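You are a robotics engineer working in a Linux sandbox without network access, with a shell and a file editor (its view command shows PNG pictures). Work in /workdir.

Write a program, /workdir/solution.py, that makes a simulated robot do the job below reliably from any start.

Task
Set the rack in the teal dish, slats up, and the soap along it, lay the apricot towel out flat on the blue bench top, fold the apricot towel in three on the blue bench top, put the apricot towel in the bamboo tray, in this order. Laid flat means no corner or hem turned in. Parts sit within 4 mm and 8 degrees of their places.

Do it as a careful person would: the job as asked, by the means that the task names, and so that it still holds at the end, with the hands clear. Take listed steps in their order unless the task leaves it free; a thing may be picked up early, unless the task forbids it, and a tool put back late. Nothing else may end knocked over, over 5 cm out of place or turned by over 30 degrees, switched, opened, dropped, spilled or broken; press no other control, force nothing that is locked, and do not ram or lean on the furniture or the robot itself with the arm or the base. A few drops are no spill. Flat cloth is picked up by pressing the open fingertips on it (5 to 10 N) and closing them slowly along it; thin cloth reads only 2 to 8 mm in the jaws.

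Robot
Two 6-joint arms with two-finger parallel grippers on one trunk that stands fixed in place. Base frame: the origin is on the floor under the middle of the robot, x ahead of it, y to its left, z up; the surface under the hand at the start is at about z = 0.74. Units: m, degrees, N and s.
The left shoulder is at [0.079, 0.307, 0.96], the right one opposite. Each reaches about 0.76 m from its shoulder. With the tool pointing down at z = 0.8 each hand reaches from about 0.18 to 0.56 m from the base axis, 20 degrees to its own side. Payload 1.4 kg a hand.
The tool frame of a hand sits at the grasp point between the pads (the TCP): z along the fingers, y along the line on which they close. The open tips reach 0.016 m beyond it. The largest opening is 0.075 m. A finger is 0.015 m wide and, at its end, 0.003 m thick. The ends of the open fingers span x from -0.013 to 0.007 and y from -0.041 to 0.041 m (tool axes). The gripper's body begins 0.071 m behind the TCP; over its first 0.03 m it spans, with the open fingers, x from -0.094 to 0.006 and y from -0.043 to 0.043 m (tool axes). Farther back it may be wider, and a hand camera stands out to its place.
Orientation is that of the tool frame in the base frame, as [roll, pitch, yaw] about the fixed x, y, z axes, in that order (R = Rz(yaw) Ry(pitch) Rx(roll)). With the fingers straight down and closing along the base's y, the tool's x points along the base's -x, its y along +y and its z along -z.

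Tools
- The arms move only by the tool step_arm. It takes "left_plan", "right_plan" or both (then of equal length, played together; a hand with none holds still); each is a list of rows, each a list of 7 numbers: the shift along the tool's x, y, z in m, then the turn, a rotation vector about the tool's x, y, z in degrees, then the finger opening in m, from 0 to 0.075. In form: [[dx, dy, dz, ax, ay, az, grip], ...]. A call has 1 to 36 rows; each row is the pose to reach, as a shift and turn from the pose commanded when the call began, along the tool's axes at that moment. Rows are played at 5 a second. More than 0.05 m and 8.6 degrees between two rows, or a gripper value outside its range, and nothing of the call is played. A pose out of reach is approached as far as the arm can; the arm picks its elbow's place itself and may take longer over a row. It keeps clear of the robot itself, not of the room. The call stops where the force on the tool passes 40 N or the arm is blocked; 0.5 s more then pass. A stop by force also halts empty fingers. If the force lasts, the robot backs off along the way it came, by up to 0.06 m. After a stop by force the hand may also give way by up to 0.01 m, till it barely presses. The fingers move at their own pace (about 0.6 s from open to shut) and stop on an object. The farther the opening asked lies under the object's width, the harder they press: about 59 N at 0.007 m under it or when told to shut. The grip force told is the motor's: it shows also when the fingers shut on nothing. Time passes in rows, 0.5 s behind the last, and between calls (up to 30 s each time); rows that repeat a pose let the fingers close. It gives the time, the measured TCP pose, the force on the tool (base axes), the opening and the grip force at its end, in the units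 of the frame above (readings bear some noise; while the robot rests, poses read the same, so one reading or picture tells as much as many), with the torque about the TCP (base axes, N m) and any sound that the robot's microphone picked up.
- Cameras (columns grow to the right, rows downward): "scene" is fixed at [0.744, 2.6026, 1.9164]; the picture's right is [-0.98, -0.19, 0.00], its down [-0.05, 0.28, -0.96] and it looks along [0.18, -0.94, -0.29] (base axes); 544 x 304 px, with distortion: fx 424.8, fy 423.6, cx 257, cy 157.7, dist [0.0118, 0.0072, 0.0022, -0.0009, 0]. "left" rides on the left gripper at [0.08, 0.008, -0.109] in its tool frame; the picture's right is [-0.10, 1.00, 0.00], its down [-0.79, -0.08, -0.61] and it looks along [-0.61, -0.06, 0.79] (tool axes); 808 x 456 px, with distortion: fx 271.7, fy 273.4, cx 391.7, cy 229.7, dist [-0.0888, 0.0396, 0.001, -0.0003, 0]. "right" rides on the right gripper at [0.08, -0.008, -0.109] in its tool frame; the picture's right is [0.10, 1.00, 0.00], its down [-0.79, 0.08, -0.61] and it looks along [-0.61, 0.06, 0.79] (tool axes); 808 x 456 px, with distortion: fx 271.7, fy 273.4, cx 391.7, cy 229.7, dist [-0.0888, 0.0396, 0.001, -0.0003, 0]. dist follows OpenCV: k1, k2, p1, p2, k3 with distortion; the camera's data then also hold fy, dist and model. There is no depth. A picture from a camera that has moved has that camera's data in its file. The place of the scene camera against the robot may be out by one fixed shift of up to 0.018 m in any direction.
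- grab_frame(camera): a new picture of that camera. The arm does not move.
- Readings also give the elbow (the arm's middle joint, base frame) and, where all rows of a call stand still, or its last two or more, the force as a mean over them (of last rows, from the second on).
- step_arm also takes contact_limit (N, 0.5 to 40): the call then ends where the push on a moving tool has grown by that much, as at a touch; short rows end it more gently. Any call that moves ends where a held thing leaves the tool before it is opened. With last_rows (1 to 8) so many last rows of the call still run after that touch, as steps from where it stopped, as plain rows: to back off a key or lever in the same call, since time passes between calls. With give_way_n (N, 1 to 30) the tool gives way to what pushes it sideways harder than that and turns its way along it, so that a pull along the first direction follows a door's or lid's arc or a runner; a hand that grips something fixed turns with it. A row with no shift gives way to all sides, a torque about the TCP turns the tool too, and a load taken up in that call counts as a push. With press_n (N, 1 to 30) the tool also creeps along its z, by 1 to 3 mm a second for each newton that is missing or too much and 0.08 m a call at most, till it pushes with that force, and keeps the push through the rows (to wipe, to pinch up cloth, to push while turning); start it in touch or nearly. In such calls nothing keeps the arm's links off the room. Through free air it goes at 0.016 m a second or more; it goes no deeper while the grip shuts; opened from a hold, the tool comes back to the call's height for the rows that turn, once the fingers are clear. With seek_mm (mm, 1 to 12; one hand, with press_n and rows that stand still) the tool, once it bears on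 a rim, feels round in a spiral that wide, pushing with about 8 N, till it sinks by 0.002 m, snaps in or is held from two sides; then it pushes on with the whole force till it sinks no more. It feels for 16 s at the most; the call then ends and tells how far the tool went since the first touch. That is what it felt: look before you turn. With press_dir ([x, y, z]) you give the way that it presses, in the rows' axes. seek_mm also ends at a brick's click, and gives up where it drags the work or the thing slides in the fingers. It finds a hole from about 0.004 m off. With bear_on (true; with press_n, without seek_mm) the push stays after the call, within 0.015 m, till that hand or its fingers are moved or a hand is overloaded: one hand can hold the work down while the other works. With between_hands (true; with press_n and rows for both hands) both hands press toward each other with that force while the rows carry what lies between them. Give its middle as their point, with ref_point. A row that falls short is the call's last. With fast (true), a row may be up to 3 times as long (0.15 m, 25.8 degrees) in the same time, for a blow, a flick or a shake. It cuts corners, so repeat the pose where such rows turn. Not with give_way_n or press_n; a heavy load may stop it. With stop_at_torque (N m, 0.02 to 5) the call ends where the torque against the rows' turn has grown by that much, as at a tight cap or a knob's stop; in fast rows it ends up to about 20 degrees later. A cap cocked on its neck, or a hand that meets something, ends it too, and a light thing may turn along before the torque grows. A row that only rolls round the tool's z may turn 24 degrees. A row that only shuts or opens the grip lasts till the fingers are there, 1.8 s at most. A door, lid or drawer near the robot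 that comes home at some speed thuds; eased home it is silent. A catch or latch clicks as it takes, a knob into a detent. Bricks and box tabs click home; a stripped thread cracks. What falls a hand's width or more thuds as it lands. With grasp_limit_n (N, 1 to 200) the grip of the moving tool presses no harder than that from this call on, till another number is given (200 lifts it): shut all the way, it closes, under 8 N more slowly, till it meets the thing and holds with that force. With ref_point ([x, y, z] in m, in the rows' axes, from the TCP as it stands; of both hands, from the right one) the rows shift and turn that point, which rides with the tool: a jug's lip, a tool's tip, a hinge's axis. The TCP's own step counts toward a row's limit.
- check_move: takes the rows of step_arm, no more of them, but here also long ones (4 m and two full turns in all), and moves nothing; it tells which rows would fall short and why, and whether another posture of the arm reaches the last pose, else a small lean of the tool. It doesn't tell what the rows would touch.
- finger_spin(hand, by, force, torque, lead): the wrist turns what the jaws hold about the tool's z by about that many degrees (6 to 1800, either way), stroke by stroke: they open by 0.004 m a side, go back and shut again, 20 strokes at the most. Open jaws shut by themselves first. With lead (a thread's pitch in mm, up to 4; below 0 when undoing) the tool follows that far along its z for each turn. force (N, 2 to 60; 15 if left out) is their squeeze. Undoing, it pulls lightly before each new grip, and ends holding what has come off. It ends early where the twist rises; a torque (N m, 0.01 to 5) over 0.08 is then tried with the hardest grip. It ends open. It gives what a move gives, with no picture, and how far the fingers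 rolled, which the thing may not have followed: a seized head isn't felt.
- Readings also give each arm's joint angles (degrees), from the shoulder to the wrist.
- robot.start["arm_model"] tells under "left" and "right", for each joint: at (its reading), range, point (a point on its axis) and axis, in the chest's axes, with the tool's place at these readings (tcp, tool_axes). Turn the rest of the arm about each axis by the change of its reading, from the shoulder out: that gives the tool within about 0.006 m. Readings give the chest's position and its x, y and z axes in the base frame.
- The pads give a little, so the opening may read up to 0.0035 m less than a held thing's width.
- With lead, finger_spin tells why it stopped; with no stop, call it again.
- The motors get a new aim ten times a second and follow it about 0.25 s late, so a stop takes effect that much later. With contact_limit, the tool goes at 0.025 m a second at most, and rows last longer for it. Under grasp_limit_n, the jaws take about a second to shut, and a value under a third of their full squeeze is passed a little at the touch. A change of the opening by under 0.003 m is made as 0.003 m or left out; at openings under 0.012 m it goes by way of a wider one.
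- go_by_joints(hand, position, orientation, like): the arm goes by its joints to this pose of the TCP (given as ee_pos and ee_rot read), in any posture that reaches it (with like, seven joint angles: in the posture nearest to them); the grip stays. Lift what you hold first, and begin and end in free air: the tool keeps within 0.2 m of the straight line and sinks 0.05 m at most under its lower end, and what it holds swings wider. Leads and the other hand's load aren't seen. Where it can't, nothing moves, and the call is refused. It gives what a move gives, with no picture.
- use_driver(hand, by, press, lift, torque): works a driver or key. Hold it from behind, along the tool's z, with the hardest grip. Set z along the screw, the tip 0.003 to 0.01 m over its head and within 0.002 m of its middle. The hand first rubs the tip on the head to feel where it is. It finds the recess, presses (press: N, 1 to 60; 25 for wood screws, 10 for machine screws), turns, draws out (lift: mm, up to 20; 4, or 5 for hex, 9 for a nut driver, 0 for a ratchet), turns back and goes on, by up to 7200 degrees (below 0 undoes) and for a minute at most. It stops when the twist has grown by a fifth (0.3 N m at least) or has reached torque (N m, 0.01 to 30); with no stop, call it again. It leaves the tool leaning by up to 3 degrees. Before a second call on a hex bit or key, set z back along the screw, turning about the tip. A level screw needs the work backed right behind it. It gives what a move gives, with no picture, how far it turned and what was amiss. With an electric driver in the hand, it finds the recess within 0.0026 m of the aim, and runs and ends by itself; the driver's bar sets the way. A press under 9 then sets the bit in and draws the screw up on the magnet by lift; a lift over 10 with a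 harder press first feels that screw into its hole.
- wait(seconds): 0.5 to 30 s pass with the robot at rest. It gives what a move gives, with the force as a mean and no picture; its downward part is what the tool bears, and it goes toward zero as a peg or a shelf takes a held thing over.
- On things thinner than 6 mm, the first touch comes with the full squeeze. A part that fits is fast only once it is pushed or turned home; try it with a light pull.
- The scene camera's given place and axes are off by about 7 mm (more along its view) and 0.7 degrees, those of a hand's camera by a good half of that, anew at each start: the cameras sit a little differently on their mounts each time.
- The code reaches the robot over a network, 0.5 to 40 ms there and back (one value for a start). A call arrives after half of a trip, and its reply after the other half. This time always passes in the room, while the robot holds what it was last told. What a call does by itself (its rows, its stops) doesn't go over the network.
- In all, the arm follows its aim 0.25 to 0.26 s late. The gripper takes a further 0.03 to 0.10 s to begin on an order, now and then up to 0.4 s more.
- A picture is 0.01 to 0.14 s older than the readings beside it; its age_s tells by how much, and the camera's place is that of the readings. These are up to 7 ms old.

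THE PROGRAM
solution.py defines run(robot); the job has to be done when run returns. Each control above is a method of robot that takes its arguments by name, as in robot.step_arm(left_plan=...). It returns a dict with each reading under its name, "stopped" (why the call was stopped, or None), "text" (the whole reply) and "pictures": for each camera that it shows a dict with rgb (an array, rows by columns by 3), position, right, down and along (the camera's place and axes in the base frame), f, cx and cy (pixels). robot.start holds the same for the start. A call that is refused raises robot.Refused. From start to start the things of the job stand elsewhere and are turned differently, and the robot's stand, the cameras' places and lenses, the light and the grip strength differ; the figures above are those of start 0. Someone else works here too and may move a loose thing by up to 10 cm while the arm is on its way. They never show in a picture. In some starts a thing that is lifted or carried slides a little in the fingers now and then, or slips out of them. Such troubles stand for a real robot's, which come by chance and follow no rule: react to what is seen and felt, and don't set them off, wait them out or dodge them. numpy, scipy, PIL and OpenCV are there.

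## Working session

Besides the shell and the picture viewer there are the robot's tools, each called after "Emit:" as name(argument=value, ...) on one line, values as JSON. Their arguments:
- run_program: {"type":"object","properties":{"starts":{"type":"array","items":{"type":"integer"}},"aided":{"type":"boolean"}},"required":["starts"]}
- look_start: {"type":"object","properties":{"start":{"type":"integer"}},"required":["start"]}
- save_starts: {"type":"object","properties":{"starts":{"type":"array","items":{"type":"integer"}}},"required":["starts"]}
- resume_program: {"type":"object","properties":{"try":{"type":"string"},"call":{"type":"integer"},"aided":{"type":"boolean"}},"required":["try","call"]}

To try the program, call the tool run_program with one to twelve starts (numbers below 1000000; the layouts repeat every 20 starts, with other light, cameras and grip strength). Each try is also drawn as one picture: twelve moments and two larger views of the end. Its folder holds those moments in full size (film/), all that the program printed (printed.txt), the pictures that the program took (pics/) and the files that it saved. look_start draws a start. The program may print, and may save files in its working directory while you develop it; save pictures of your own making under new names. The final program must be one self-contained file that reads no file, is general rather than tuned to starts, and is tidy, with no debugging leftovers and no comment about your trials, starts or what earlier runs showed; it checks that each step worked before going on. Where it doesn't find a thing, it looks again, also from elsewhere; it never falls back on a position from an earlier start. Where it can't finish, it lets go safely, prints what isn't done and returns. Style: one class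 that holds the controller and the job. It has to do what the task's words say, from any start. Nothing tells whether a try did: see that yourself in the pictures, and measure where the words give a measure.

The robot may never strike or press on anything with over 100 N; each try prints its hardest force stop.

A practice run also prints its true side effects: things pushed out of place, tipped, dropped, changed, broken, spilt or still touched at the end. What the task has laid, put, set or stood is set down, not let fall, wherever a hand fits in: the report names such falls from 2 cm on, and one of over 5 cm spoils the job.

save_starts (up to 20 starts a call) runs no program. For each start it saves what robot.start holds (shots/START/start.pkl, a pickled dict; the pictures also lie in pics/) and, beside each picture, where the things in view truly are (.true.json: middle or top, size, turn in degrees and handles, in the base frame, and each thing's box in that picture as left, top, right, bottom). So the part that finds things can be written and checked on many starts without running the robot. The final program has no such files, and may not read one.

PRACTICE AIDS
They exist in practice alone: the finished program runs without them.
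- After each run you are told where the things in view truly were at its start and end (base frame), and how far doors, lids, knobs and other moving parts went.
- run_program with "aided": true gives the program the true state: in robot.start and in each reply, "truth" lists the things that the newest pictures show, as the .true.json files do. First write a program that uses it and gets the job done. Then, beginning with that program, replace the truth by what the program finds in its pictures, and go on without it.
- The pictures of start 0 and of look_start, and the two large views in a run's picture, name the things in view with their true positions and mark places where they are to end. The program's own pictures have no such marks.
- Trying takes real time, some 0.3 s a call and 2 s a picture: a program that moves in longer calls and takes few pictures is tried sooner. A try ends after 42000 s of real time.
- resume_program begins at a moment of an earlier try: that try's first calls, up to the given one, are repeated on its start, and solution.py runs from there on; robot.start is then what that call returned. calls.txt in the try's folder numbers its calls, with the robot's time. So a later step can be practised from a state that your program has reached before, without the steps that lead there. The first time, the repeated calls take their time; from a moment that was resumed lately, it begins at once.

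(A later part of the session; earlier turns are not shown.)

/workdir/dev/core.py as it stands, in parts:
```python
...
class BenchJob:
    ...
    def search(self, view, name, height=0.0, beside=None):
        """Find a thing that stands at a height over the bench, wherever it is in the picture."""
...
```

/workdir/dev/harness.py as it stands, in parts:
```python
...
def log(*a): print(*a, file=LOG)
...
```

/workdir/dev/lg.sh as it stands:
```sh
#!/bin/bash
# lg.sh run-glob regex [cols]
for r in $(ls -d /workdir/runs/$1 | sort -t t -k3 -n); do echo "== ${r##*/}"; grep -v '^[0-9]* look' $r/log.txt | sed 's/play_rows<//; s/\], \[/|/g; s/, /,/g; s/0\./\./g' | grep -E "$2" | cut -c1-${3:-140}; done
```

View /tmp/z.png

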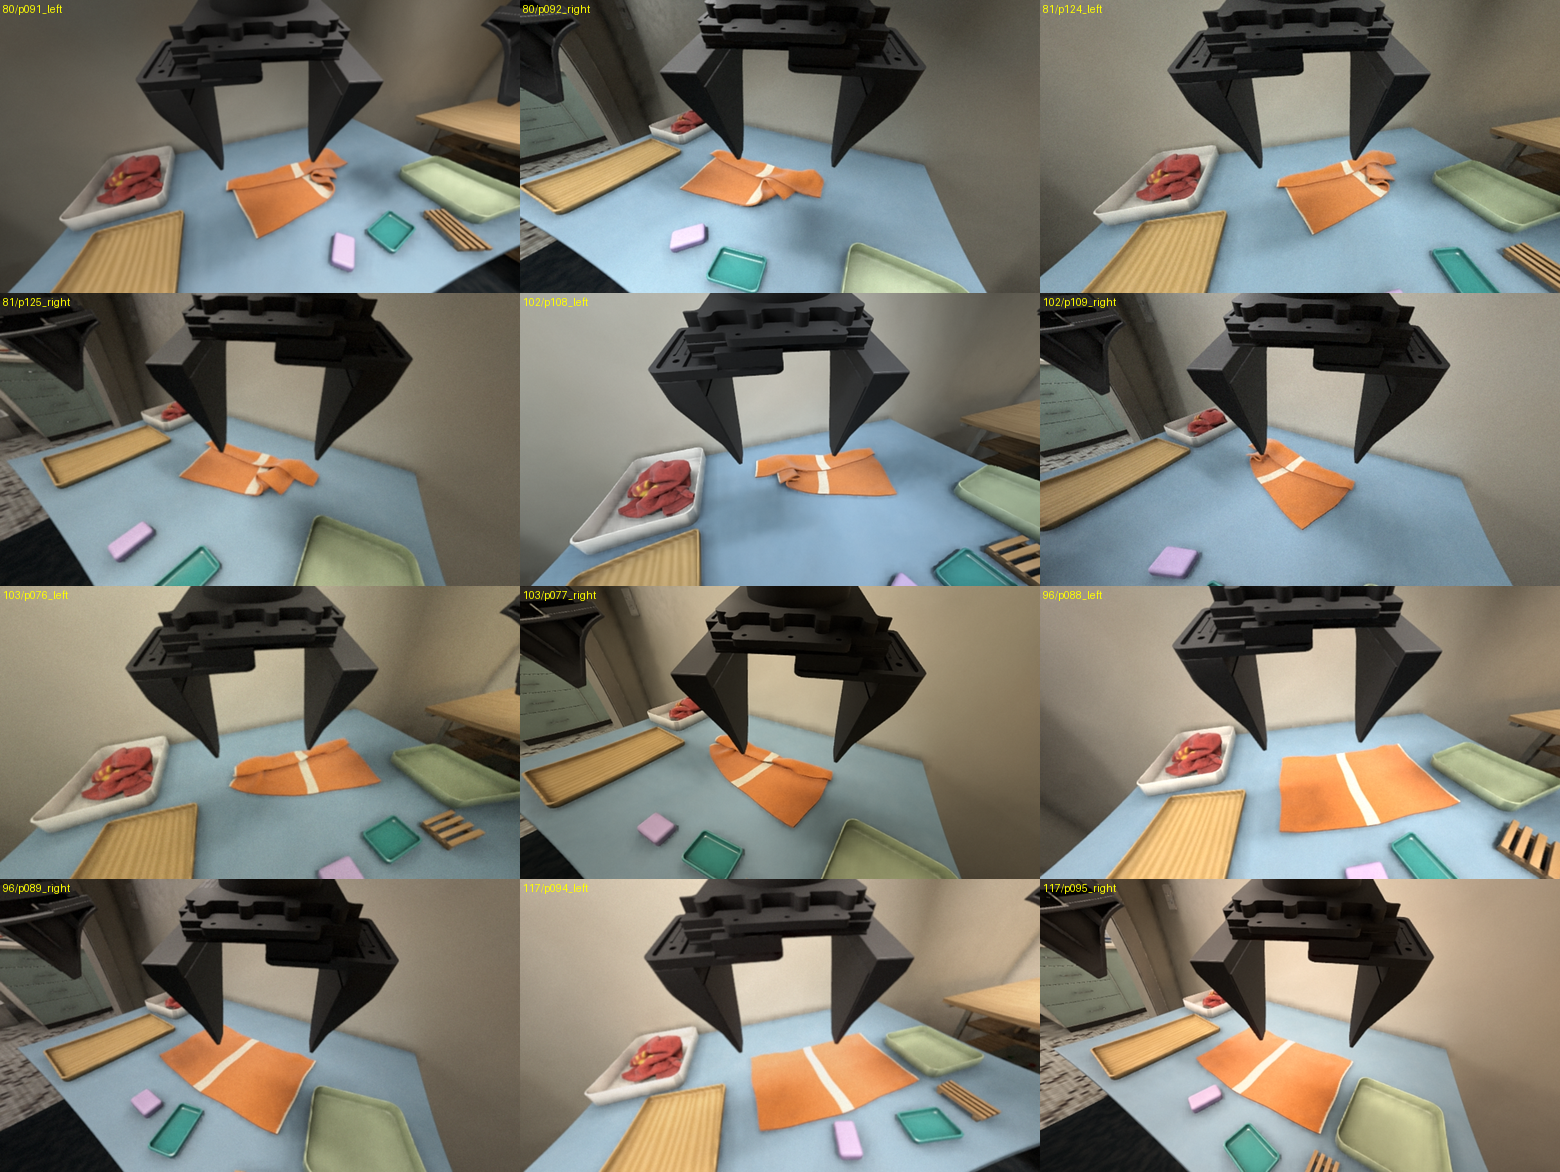

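```bash
cd /workdir/dev; cat > /tmp/t2.py <<'E'
import glob,re,ast,sys,numpy as np
for r in sorted(glob.glob('/workdir/runs/%s_*'%sys.argv[1]),key=lambda d:int(d.split('start')[-1])):
    L=[l for l in open(r+'/log.txt') if '## ' in l]
    for i,l in enumerate(L):
        w=l.split('## ')[1].split()
        if w[0]=='round': hold=''.join(k[0].upper()+v[0] for k,v in re.findall(r"'(left|right)': '(\w+)'",l)); K0=np.array(ast.literal_eval(re.search(r'\[\[.*\]\]',l).group()))
        if w[0]=='fresh': f=w[-3:]
        if w[0]=='taken' and hold[1]!='a':
            K=np.array(ast.literal_eval(re.search(r'\[\[.*\]\]',l).group())); o=np.argsort(-K[:,2]); c=K[o[0]]
            s=' '.join('%s(%d,%d,%d)'%('ABCD'[j],*(K[j]-c)) for j in o[1:])
            sp=''
            if 'spread' in L[i+1]:
                K=np.array(ast.literal_eval(re.search(r'\[\[.*\]\]',L[i+1]).group())); held=[x[1] for x in L[i+1].split()[3:5]]
                sp='flaps '+' '.join('%s%d'%('ABCD'[j],K[j,2]) for j in sorted(range(4),key=lambda j:-K[j,1]) if 'ABCD'[j] not in held)
            print(r.split('start')[1],w[1],hold,*f,'|',*w[2:5],'|',s,'|',sp)
E
python3 /tmp/t2.py 020; grep -B3 -A1 'sweep<hang' ../runs/020_start81/log.txt | cut -c1-150 | sed -n '1,4p'; grep -n -A4 '^57 ' ../runs/020_start81/calls.txt | cut -c1-400 | head; ls ../runs/020_start81 | head -30 | tr '\n' ' '
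```

```text
80 50 Lh D4 77 0.051 | 0.472 LB7 RD19 | A(12,-12,-253) C(-38,-61,-383) D(-73,61,-474) | flaps A94 C271
80 71 Lh D4 74 0.02 | 0.476 LB7 RD21 | A(4,17,-247) C(58,-108,-378) D(-58,-16,-485) | flaps A94 C195
81 50 Lh D5 36 0.016 | 0.462 LB7 RD18 | A(19,-19,-251) C(-45,-119,-371) D(-67,17,-477) | flaps A105 C211
81 83 Lh D17 37 0.015 | 0.452 LB9 RD29 | A(-40,-106,-232) C(-5,-64,-362) D(-103,14,-473) | flaps A105 C210
81 104 Lh D5 33 0.02 | 0.462 LB7 RD30 | A(30,-81,-242) C(12,-106,-369) D(-102,-38,-475) | flaps A103 C217
85 54 Lh A30 82 0.071 | 0.395 LC15 RA44 | D(11,-43,-66) B(-70,19,-378) A(-129,-74,-416) | 
85 73 Rh C17 -15 0.027 | 0.407 LC25 RA36 | B(30,52,-136) D(-66,-6,-362) C(-45,92,-422) | 
85 90 Lh A3 18 0.052 | 0.414 LC22 RA32 | D(-45,-35,-148) B(-155,-12,-369) A(-98,-90,-409) | 
85 107 Rh C9 -39 0.02 | 0.446 LC15 RA33 | B(75,73,-216) D(-61,-29,-337) C(-33,109,-456) | flaps D168 B119
93 51 Lh A9 41 0.024 | 0.457 LC15 RA30 | D(55,-45,-235) B(-79,19,-378) A(-10,-73,-484) | flaps D109 B218
93 99 Lh A5 102 0.019 | 0.465 LC13 RA31 | D(15,-54,-234) B(-129,1,-372) A(-92,-71,-477) | flaps D147 B121
93 209 Lf B21 7 0.067 | 0.46 LD24 RB39 | C(79,-5,-205) A(-17,-112,-412) B(-28,-2,-504) | flaps C169 A121
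96 51 Lh A9 43 0.051 | 0.421 LC34 RA25 | D(-41,-10,-117) B(-154,-11,-380) A(-83,-70,-412) | 
96 68 Rh C14 -39 0.029 | 0.456 LC16 RA24 | B(43,20,-237) D(-94,-12,-360) C(-8,78,-470) | flaps D211 B111
96 122 Rf D20 -74 0.065 | 0.479 LD14 RB32 | A(16,-51,-202) C(81,73,-412) D(-23,57,-504) | flaps C114 A139
102 50 Lh D3 79 0.089 | 0.424 LB26 RD9 | A(52,-81,-84) C(-40,-105,-390) D(-80,-75,-428) | 
102 67 Rh B32 -31 0.036 | 0.446 LB47 RD4 | C(48,37,-243) A(-5,118,-378) B(-91,12,-482) | flaps A200 C115
102 88 Rh B10 -77 0.034 | 0.489 LB17 RD3 | C(24,-27,-241) A(46,5,-401) B(-64,14,-501) | flaps A199 C101
103 56 Lh D13 -16 0.06 | 0.432 LB6 RD25 | A(72,-23,-114) C(-19,-72,-397) D(-47,-72,-452) | flaps A198 C179
103 125 Lf C16 -6 0.083 | 0.432 LB19 RC25 | A(-12,34,-1) D(21,9,-411) C(56,1,-430) | flaps A348 D186
106 48 Lh D10 82 0.065 | 0.441 LB3 RD38 | A(7,11,-106) C(-63,-89,-395) D(-112,-61,-436) | flaps A215 C120
106 98 Lh C132 109 0.074 | 0.424 LB8 RD32 | A(-13,-88,-92) C(-39,-39,-394) D(-160,39,-426) | 
106 115 Rh B11 -37 0.017 | 0.437 LB12 RD36 | C(12,-5,-254) A(-43,131,-339) B(-105,6,-446) | flaps A221 C92
106 136 Rh B7 -27 0.022 | 0.428 LB25 RD41 | C(28,-29,-250) A(23,136,-350) B(-73,72,-457) | 
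106 159 Lh D6 63 0.066 | 0.445 LB15 RD24 | A(9,-20,-100) C(-27,-57,-416) D(-119,-51,-445) | flaps A252 C106
111 51 Lh C12 93 0.083 | 0.429 LA33 RC17 | B(-27,12,-77) D(-73,-50,-386) C(-53,-34,-413) | 
111 68 Rh A4 12 0.04 | 0.466 LA17 RC8 | D(52,9,-239) B(-61,69,-372) A(-3,82,-478) | flaps B358 D104
115 69 Lh D8 -24 0.075 | 0.425 LB20 RD22 | A(53,-18,-58) C(59,-100,-383) D(-61,-108,-429) | 
115 92 Rh B27 -83 0.076 | 0.404 LB38 RD20 | C(40,26,-105) A(-31,18,-374) B(-96,71,-415) | 
115 115 Lh D12 -23 0.078 | 0.401 LB38 RD20 | A(49,-43,-82) C(-47,-118,-368) D(-103,-77,-411) | 
115 134 Rh B9 -35 0.048 | 0.392 LB13 RD13 | C(-15,34,-132) A(-87,21,-348) B(-125,50,-385) | 
115 157 Lh D10 53 0.083 | 0.434 LB11 RD13 | A(40,7,-115) C(-79,-92,-385) D(-92,-30,-429) | flaps A194 C91
115 178 Lh C81 108 0.038 | 0.372 LB12 RD50 | A(58,15,-116) D(-134,-57,-365) C(-66,-31,-385) | 
117 57 Lh A7 21 0.091 | 0.418 LC9 RA23 | D(-47,-16,-137) B(-137,-41,-388) A(-86,-83,-427) | 
117 74 Rh C9 -19 0.013 | 0.443 LC17 RA19 | B(47,67,-233) D(-85,-33,-342) C(-29,96,-458) | flaps D199 B101
117 150 Rf D8 -72 0.08 | 0.465 LD33 RB38 | A(4,58,-213) C(22,-21,-393) D(-98,89,-466) | flaps C119 A132
56 look right ['dish', 'soap']
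  ## corners []
  ## round 56 {'left': 'hanging', 'right': None} LB9 [[449, 203, 3], [646, 306, 71], [686, -94, 11], [594, -179, 3]] 0.53
57 101.5 play_rows<sweep<hang<find_second_corner 27 L[0.529 0.044 0.282] w0.0023 F[-1.1, 2.5, -1.0] 
57:57 101.5 s step_arm
58-58 102.2 s step_arm
59-59 102.3 s grab_frame
60-60 104.3 s step_arm
61-61 104.3 s grab_frame
calls.txt film film.png log.txt p002_left.pkl p003_right.pkl p005_left.pkl p006_right.pkl p008_left.pkl p009_right.pkl p012_right.pkl p019_left.pkl p021_left.pkl p023_left.pkl p025_left.pkl p027_left.pkl p029_left.pkl p031_left.pkl p038_right.pkl p040_right.pkl p042_right.pkl p044_right.pkl p046_right.pkl p048_right.pkl p056_right.pkl p059_right.pkl p061_right.pkl p063_right.pkl p065_right.pkl p067_right.pkl 
```

View /workdir/runs/020_start115/film.png

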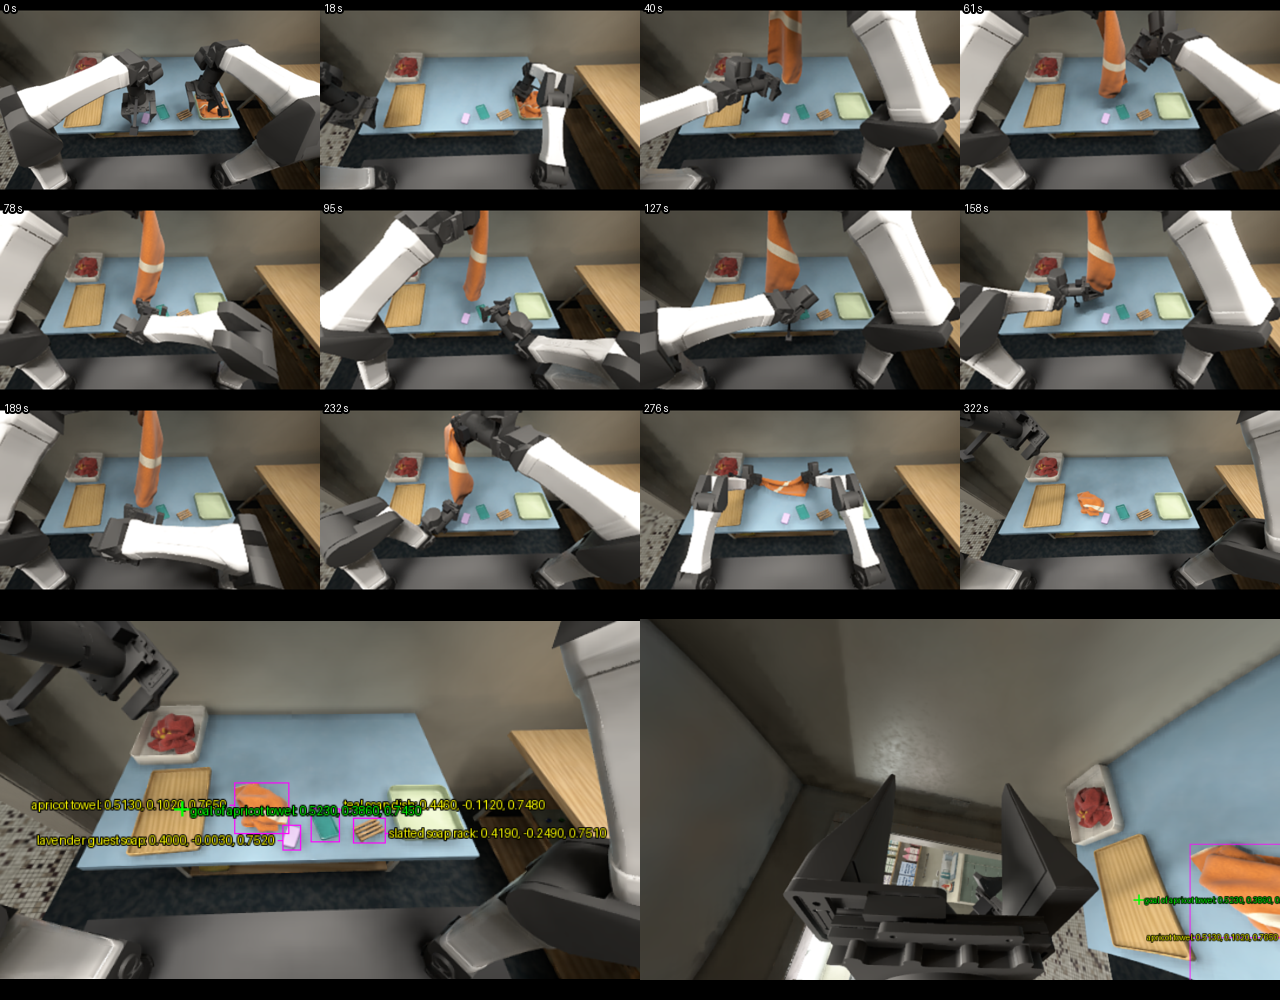

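```bash
cd /workdir/runs/020_start115; ls film | tr '\n' ' '; python3 -c "
from PIL import Image;import glob
print(Image.open(sorted(glob.glob('film/*'))[3]).size)"; cd ../../dev; ./lg.sh '020_start115' '## round' 130 | sed "s/{.*}//"
```

```text
00_0s.png 01_18s.png 02_40s.png 03_61s.png 04_78s.png 05_95s.png 06_127s.png 07_158s.png 08_189s.png 09_232s.png 10_276s.png 11_322s.png (640, 400)
== 020_start115
  ## round 9  [[391,-345,29|391,-525,7|567,-536,42|575,-346,7]] .31
  ## round 17  RD77 [[593,75,290|513,-65,212|587,21,488|522,36,600]] .13
  ## round 34  LB16 [[557,-6,552|523,39,615|470,-61,228|384,11,196]] .14
  ## round 54  LB17 [[547,8,552|520,38,618|469,-75,232|384,-22,197]] .15
  ## round 72  RD21 [[460,-55,257|415,14,212|565,-10,528|518,-44,630]] .13
  ## round 95  LB37 [[560,18,549|510,60,629|450,-34,258|396,-41,218]] .16
  ## round 118  RD14 [[412,-28,275|374,12,235|518,-2,490|529,-36,621]] .15
  ## round 137  LB11 [[563,44,515|521,37,629|427,-55,245|414,17,193]] .14
  ## round 163  LB17 [[750,206,3|736,250,63|603,-136,9|782,-184,4]] .48
  ## round 183  [[608,168,3|604,200,3|496,55,3|442,78,3]] .23
```

```bash
cd /workdir/dev; ls; wc -l part*.py; cat part0_head.py part1_motion.py
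```

```text
__pycache__
build.sh
common.py
core.py
ev.sh
g_common.py
harness.py
kin.py
lab.py
last.sh
lg.sh
m.py
m_fric.py
m_g1.py
m_parts.py
old
old_air_cloth.txt
overlay.py
part0_head.py
part1_motion.py
part2_vision.py
part3_parts.py
part4_cloth.py
part5_clothsight.py
part6_spread.py
part7_fold.py
part8_job.py
part9_tail.py
relook.py
replay0.py
replay1.py
sh.py
shapefit.py
sheet.py
study.py
study2.py
study3.py
  144 part0_head.py
  171 part1_motion.py
  372 part2_vision.py
  231 part3_parts.py
  217 part4_cloth.py
  102 part5_clothsight.py
  231 part6_spread.py
  132 part7_fold.py
   18 part8_job.py
    3 part9_tail.py
 1621 total
"""Soap dish and guest towel job for a robot with two soft arms and hand cameras.

The arms' readings are some degrees and millimetres off, so every picture is also used to
refine a model of each arm and its camera against the bench's edges and the things on it.
All poses in the job are true poses in the base frame; the model turns them into readings.
"""
from types import SimpleNamespace

import cv2
import numpy as np
from scipy.linalg import block_diag
from scipy.spatial.transform import Rotation

HANDS = ("left", "right")
SIDE = {"left": 1, "right": -1}
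OTHER = {"left": "right", "right": "left"}

# The robot (m, degrees).
SHOULDER = {hand: np.array([0.06, 0.3 * SIDE[hand], 0.96]) for hand in HANDS}
UPPER_ARM, FOREARM, WRIST_DROP, SHOULDER_OUT = 0.264, (0.245, 0.06), 0.074, 0.02
WRIST_TO_TCP = np.array([-0.044, 0.0, -0.1663])
JOINT_LOW = np.array([-148.0, -88.0, 2.0, -88.0, 2.0, -118.0])
JOINT_HIGH = np.array([173.0, 118.0, 175.0, 88.0, 178.0, 118.0])
FRICTION = np.array([0.26, 0.72, 0.35, 0.2, 0.42, 0.31])  # how far each joint trails its aim
FULL_STRETCH = 0.512
DOWN = np.diag([-1.0, 1.0, -1.0])
TIP = np.array([-0.002, 0.0, 0.016])  # middle of the fingertips in the tool frame
CAMERA_BODY = np.array([0.087, 0.0, -0.118])
OPEN = 0.075

# The things: length, width, height (m).
TOP = 0.74
SIZE = {"bench": (0.69, 1.186, 0.036), "dish": (0.104, 0.064, 0.016), "rack": (0.09, 0.05, 0.022),
        "soap": (0.07, 0.044, 0.024), "tray": (0.329, 0.209, 0.02), "basket": (0.2, 0.2, 0.035)}
TOWEL = (0.45, 0.26)
CELL = 0.002  # the grain of charts of the bench
STANDING = {"dish": 0.052, "tray": 0.02, "basket": 0.036}  # heights of what the towel has to keep off
HANG = {hand: np.array([0.52, 0.03 * SIDE[hand]]) for hand in HANDS}  # where each hand lets the towel hang
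HANG_HEIGHT = 0.635
SIDEWAYS = {hand: -98.0 * SIDE[hand] for hand in HANDS}  # the roll at which cloth leaves the jaws toward the other hand
GRASP_HEIGHT, CARRY_HEIGHT = 0.0135, 0.042  # fingertips over a part's underside; a carried part over the bench
SEAT = {"rack": 0.004, "soap": 0.026}  # height of each part's underside when it is in its place

# What is estimated: for each arm six joint offsets (degrees), the camera's shift (mm) and turn
# (degrees) on its mount, its lens scale (%) and centre (px); for each thing x, y (mm) and turn.
SLOT = {"left": slice(0, 15), "right": slice(15, 30), "bench": slice(30, 33), "dish": slice(33, 36),
        "tray": slice(36, 39), "rack": slice(39, 42), "soap": slice(42, 45), "basket": slice(45, 48)}
SLOTS = 48
ARM_SPREAD = [0.9, 0.9, 0.9, 2.4, 1.5, 1.3, 2.8, 2.8, 2.8, 0.3, 0.3, 0.3, 1.2, 2.0, 2.0]
EDGE_NOISE = {"bench": 8.0, "tray": 8.0, "basket": 12.0, "dish": 3.5, "rack": 3.5, "soap": 3.5}  # px
JOINT_PLAY = np.array([0.2, 0.2, 0.2, 0.45, 0.5, 0.45])


def rot(axis, degrees):
    """Rotation matrix about the base's x (0), y (1) or z (2)."""
    c, s = np.cos(np.radians(degrees)), np.sin(np.radians(degrees))
    i, j = (axis + 1) % 3, (axis + 2) % 3
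    m = np.eye(3)
    m[i, i], m[i, j], m[j, i], m[j, j] = c, -s, s, c
    return m


def turn(vector):
    """Rotation matrix of a rotation vector in degrees."""
    return cv2.Rodrigues(np.radians(np.asarray(vector, float)))[0]


def turn_of(matrix):
    """Rotation vector in degrees of a rotation matrix."""
    return Rotation.from_matrix(matrix).as_rotvec(degrees=True)


def unit(v):
    return np.asarray(v, float) / (np.linalg.norm(v) + 1e-12)


def heading(v):
    return float(np.degrees(np.arctan2(v[1], v[0])))


def wrap(degrees, period=360.0):
    return (degrees + period / 2) % period - period / 2


def at(point, height):
    """The point's x and y at a height over the bench top."""
    return np.array([point[0], point[1], TOP + height])


def facing(yaw, tilt=0.0, toward=None):
    """Tool orientation: camera looking along yaw, fingers leaning by tilt toward a heading."""
    toward = yaw if toward is None else toward
    return rot(2, toward) @ rot(1, -tilt) @ rot(2, yaw - toward) @ DOWN


def rounded(length, width, radius, z):
    """Points round a rectangle with rounded corners."""
    a = np.radians(np.arange(4)[:, None] * 90 + np.arange(0, 91, 30))
    x = np.array([[1], [-1], [-1], [1]]) * (length / 2 - radius) + radius * np.cos(a)
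    y = np.array([[1], [1], [-1], [-1]]) * (width / 2 - radius) + radius * np.sin(a)
    return np.c_[x.ravel(), y.ravel(), np.full(x.size, z)]


def block(length, width, low, high):
    return np.array([[i * length / 2, j * width / 2, z] for i in (-1, 1) for j in (-1, 1) for z in (low, high)])


# Points that span each thing's outline, from the middle of its underside (the bench: of its top).
SHAPE = {
    "bench": block(*SIZE["bench"][:2], -SIZE["bench"][2], 0.0),
    "dish": np.vstack([rounded(0.1041, 0.0641, 0.01, 0.014), rounded(0.1019, 0.0606, 0.0085, 0.0034)]),
    "rack": np.vstack([block(0.0892, 0.0496, 0.017, 0.022), block(0.077, 0.042, 0.0, 0.017)]),
    "soap": np.vstack([rounded(0.0696 - 2 * k, 0.0438 - 2 * k, 0.0074 - k, z) for k, dz in
                       ((0.0, 0.007), (0.001, 0.0035), (0.0035, 0.001), (0.0065, 0.0)) for z in (dz, 0.024 - dz)]),
    "basket": np.vstack([rounded(0.2, 0.2, 0.016, z) for z in (0.0, 0.035)]),
    "tray": np.vstack([rounded(0.329, 0.209, 0.012, 0.02), rounded(0.321, 0.201, 0.012, 0.0)]),
}


class BenchJob:
    """The controller, the vision and the job."""
    ROUNDS, FOLD, END = 24, (0.03, 0.05, 0.04, 0.14), (0.008, 10, 0.05, 0.002)

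    def __init__(self, robot):
        self.robot = robot
        self.reading = dict(robot.start)
        self.grip = {hand: OPEN for hand in HANDS}
        self.mount = {}
        for hand in HANDS:
            picture = robot.start["pictures"][hand]
            place, axes = self.read_pose(hand)
            self.mount[hand] = (axes.T @ (picture["position"] - place), axes.T @ self.picture_axes(picture))
        self.state = np.zeros(SLOTS)
        self.covariance = np.diag(np.r_[ARM_SPREAD, ARM_SPREAD, [100.0, 100.0, 0.1], [300.0, 300.0, 90.0] * 5] ** 2)
        self.play = {hand: np.zeros(6) for hand in HANDS}
        self.lead = {hand: np.zeros(6) for hand in HANDS}
        self.bench_colour = {}
        self.found, self.tips_known = set(), set()
        self.on_bench = {"dish", "tray", "basket", "rack", "soap"}
        self.rack_offset = np.zeros(3)
        self.hold = dict.fromkeys(HANDS)  # the towel "anywhere", or a corner that was taken "hanging" or lying "flat"
        self.grip_turn = dict.fromkeys(HANDS, 0.0)
        self.done = []

    # ------------------------------------------------------------------ kinematics

    @staticmethod
    def forward(hand, q):
        """TCP pose at six joint angles."""
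        axes = rot(2, -SIDE[hand] * q[0])
        place = SHOULDER[hand] + axes[:, 0] * SHOULDER_OUT
        for angle, link in ((q[1], (0, 0, UPPER_ARM)), (q[2] - 90, (FOREARM[0], 0, FOREARM[1])),
                            (q[3] - 90, (0, 0, -WRIST_DROP))):
            axes = axes @ rot(1, angle)
            place = place + axes @ link
        axes = axes @ rot(0, SIDE[hand] * (q[4] - 90)) @ rot(2, SIDE[hand] * q[5])
        return place + axes @ WRIST_TO_TCP, axes @ DOWN

    @staticmethod
    def inverse(hand, place, axes):
        """Joint angles for a TCP pose, and how far the arm is stretched for it."""
        wrist = place - axes @ DOWN @ WRIST_TO_TCP - SHOULDER[hand]
        swing = heading(wrist)
        local = rot(2, -swing) @ axes @ DOWN
        pitch = np.arctan2(local[0, 2], local[2, 2])
        out = np.hypot(*wrist[:2]) - SHOULDER_OUT + WRIST_DROP * np.sin(pitch)
        up = wrist[2] + WRIST_DROP * np.cos(pitch)
        stretch, forearm = np.hypot(out, up), np.hypot(*FOREARM)
        bend = np.arccos(np.clip((stretch ** 2 - UPPER_ARM ** 2 - forearm ** 2) / (2 * UPPER_ARM * forearm), -1, 1))
        q2 = np.arctan2(out, up) - np.arctan2(forearm * np.sin(bend), UPPER_ARM + forearm * np.cos(bend))
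        q3 = bend + np.arctan2(FOREARM[1], FOREARM[0])
        q5 = np.pi / 2 - SIDE[hand] * np.arcsin(np.clip(local[1, 2], -1, 1))
        q6 = SIDE[hand] * np.arctan2(local[1, 0], local[1, 1])
        return np.r_[-SIDE[hand] * swing, np.degrees([q2, q3, pitch - q2 - q3 + np.pi, q5, q6])], stretch

    def slack(self, hand, place, axes, joints=6):
        """How much room the arm has left at a pose, in degrees or mm; below 0 it is out of reach."""
        q, stretch = self.inverse(hand, place, axes)
        q = q - self.offsets(hand)
        return min(*np.minimum(q - JOINT_LOW, JOINT_HIGH - q)[:joints], (FULL_STRETCH - stretch) * 1000)

    def offsets(self, hand):
        return self.state[SLOT[hand]][:6] + self.play[hand]

    def read_pose(self, hand):
        axes = Rotation.from_euler("xyz", self.reading[hand + "_ee_rot"], degrees=True).as_matrix()
        return np.array(self.reading[hand + "_ee_pos"], float), axes

    def joints(self, hand):
        return self.inverse(hand, *self.read_pose(hand))[0]

    def pose(self, hand):
        """Where the TCP truly is."""
        return self.forward(hand, self.joints(hand) + self.offsets(hand))

    def tip(self, hand):
        place, axes = self.pose(hand)
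        return place + axes @ TIP

    def width(self, hand):
        return self.reading[hand + "_gripper_width"]

    # ------------------------------------------------------------------ motion

    def step(self, **arguments):
        reply = self.robot.step_arm(**arguments)
        self.reading.update(reply)
        return reply["stopped"]

    def between(self, hand, start, end, count):
        """Poses from start to end: in a straight line where the arm can follow that, else by its joints."""
        parts = np.arange(1, count + 1) / count
        line = [start[0] + (end[0] - start[0]) * t for t in parts]
        change = turn_of(end[1] @ start[1].T)
        q0, q1 = self.inverse(hand, *start)[0], self.inverse(hand, *end)[0]
        by_joints = [self.forward(hand, q0 + (q1 - q0) * t) for t in parts]
        least = min(0.0, self.slack(hand, *start), self.slack(hand, *end)) - 1.0
        for way in ([(p, turn(change * t) @ start[1]) for p, t in zip(line, parts)],
                    [(p, pose[1]) for p, pose in zip(line, by_joints)]):
            if all(self.slack(hand, *pose) >= least for pose in way):
                return way
        return by_joints

    def follow(self, ways, pace=0.04, hold=0, **options):
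        """Move hands together through equally many (place, axes, opening) each; None keeps a value."""
        last = {hand: self.pose(hand) for hand in ways}
        rows = {hand: [] for hand in ways}
        for goals in zip(*ways.values()):
            ends = {hand: (last[hand][0] if g[0] is None else np.asarray(g[0], float),
                           last[hand][1] if g[1] is None else g[1]) for hand, g in zip(ways, goals)}
            count = 1
            while True:
                legs = {hand: [last[hand]] + self.between(hand, last[hand], ends[hand], count) for hand in ways}
                excess = max(self.stride(a, b, pace, 7.5) for leg in legs.values() for a, b in zip(leg, leg[1:]))
                if excess <= 1.0 or count > 100:
                    break
                count = max(count + 1, int(np.ceil(count * excess)))
            for hand, goal in zip(ways, goals):
                opening = self.grip[hand] if goal[2] is None else goal[2]
                rows[hand] += [(*pose, opening) for pose in legs[hand][1:]]
                self.grip[hand] = opening
            last = ends
        return self.play_rows({hand: rows[hand] + rows[hand][-1:] * hold for hand in ways}, **options)

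    @staticmethod
    def stride(a, b, length, angle):
        """The step between two poses, as a share of the greatest one allowed."""
        return max(np.linalg.norm(b[0] - a[0]) / length, np.linalg.norm(turn_of(b[1] @ a[1].T)) / angle)

    def play_rows(self, rows, **options):
        """Send rows of true poses, with each joint's aim ahead of the joint by what its friction holds back."""
        aims, limits = {}, np.array([0.0495, 8.5]) * (3 if options.get("fast") else 1)
        for hand in rows:
            before, lead = self.joints(hand), self.lead[hand]
            aims[hand] = [(before + lead, rows[hand][0][2])]
            for place, axes, opening in rows[hand]:
                q = self.inverse(hand, place, axes)[0] - self.offsets(hand)
                lead = np.clip(lead + 12 * (q - before), -FRICTION, FRICTION)
                aims[hand].append((q + lead, opening))
                before = q
        i = 1
        while i < len(next(iter(aims.values()))):
            if all(self.stride(self.forward(hand, aim[i - 1][0]), self.forward(hand, aim[i][0]), *limits) <= 1
                   for hand, aim in aims.items()):
                i += 1
            else:
                for aim in aims.values():
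                    aim.insert(i, ((aim[i - 1][0] + aim[i][0]) / 2, aim[i][1]))
        for first in range(0, i - 1, 36):
            plans = {}
            for hand, aim in aims.items():
                p0, r0 = self.forward(hand, aim[first][0])
                poses = [(*self.forward(hand, q), opening) for q, opening in aim[first + 1:first + 37]]
                plans[hand + "_plan"] = [[float(v) for v in (*(r0.T @ (p - p0)), *turn_of(r0.T @ r), opening)]
                                         for p, r, opening in poses]
            stopped = self.step(**plans, **options)
            for hand, aim in aims.items():
                lead = aim[:first + 37][-1][0] - self.joints(hand)
                self.lead[hand] = np.zeros(6) if stopped else np.clip(lead, -FRICTION, FRICTION)
            if stopped:
                return stopped
        return None

    def move(self, hand, place=None, axes=None, opening=None, **options):
        return self.follow({hand: [(place, axes, opening)]}, **options)

    def settle(self, hand, place, axes, within=0.001, tries=4):
        """Work a hand up to a pose against the joints' friction; its height may be off by twice as much."""
        for attempt in range(tries + 1):
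            now = self.pose(hand)
            if np.linalg.norm((now[0] - place) * [1, 1, 0.5]) < within and self.stride(now, (now[0], axes), 1, 1.2) < 1:
                return True
            if attempt < tries:
                self.move(hand, place, axes, pace=0.012)
        return False

    def set_grip(self, hands, opening, rows=2, **options):
        for hand in hands:
            self.grip[hand] = opening
        return self.step(**{hand + "_plan": [[0.0] * 6 + [float(opening)]] * rows for hand in hands}, **options)

    def rise(self, hands, height):
        """Lift hands straight up until their tips are at least that high over the bench."""
        ways = {}
        for hand in hands:
            lack = TOP + height - self.tip(hand)[2]
            if lack > 0.005:
                ways[hand] = [(self.pose(hand)[0] + [0, 0, lack], None, None)]
        if ways:
            self.follow(ways)

    @staticmethod
    def rest_pose(hand):
        return np.array([0.27, 0.4 * SIDE[hand], 0.98]), facing(0.0)
```

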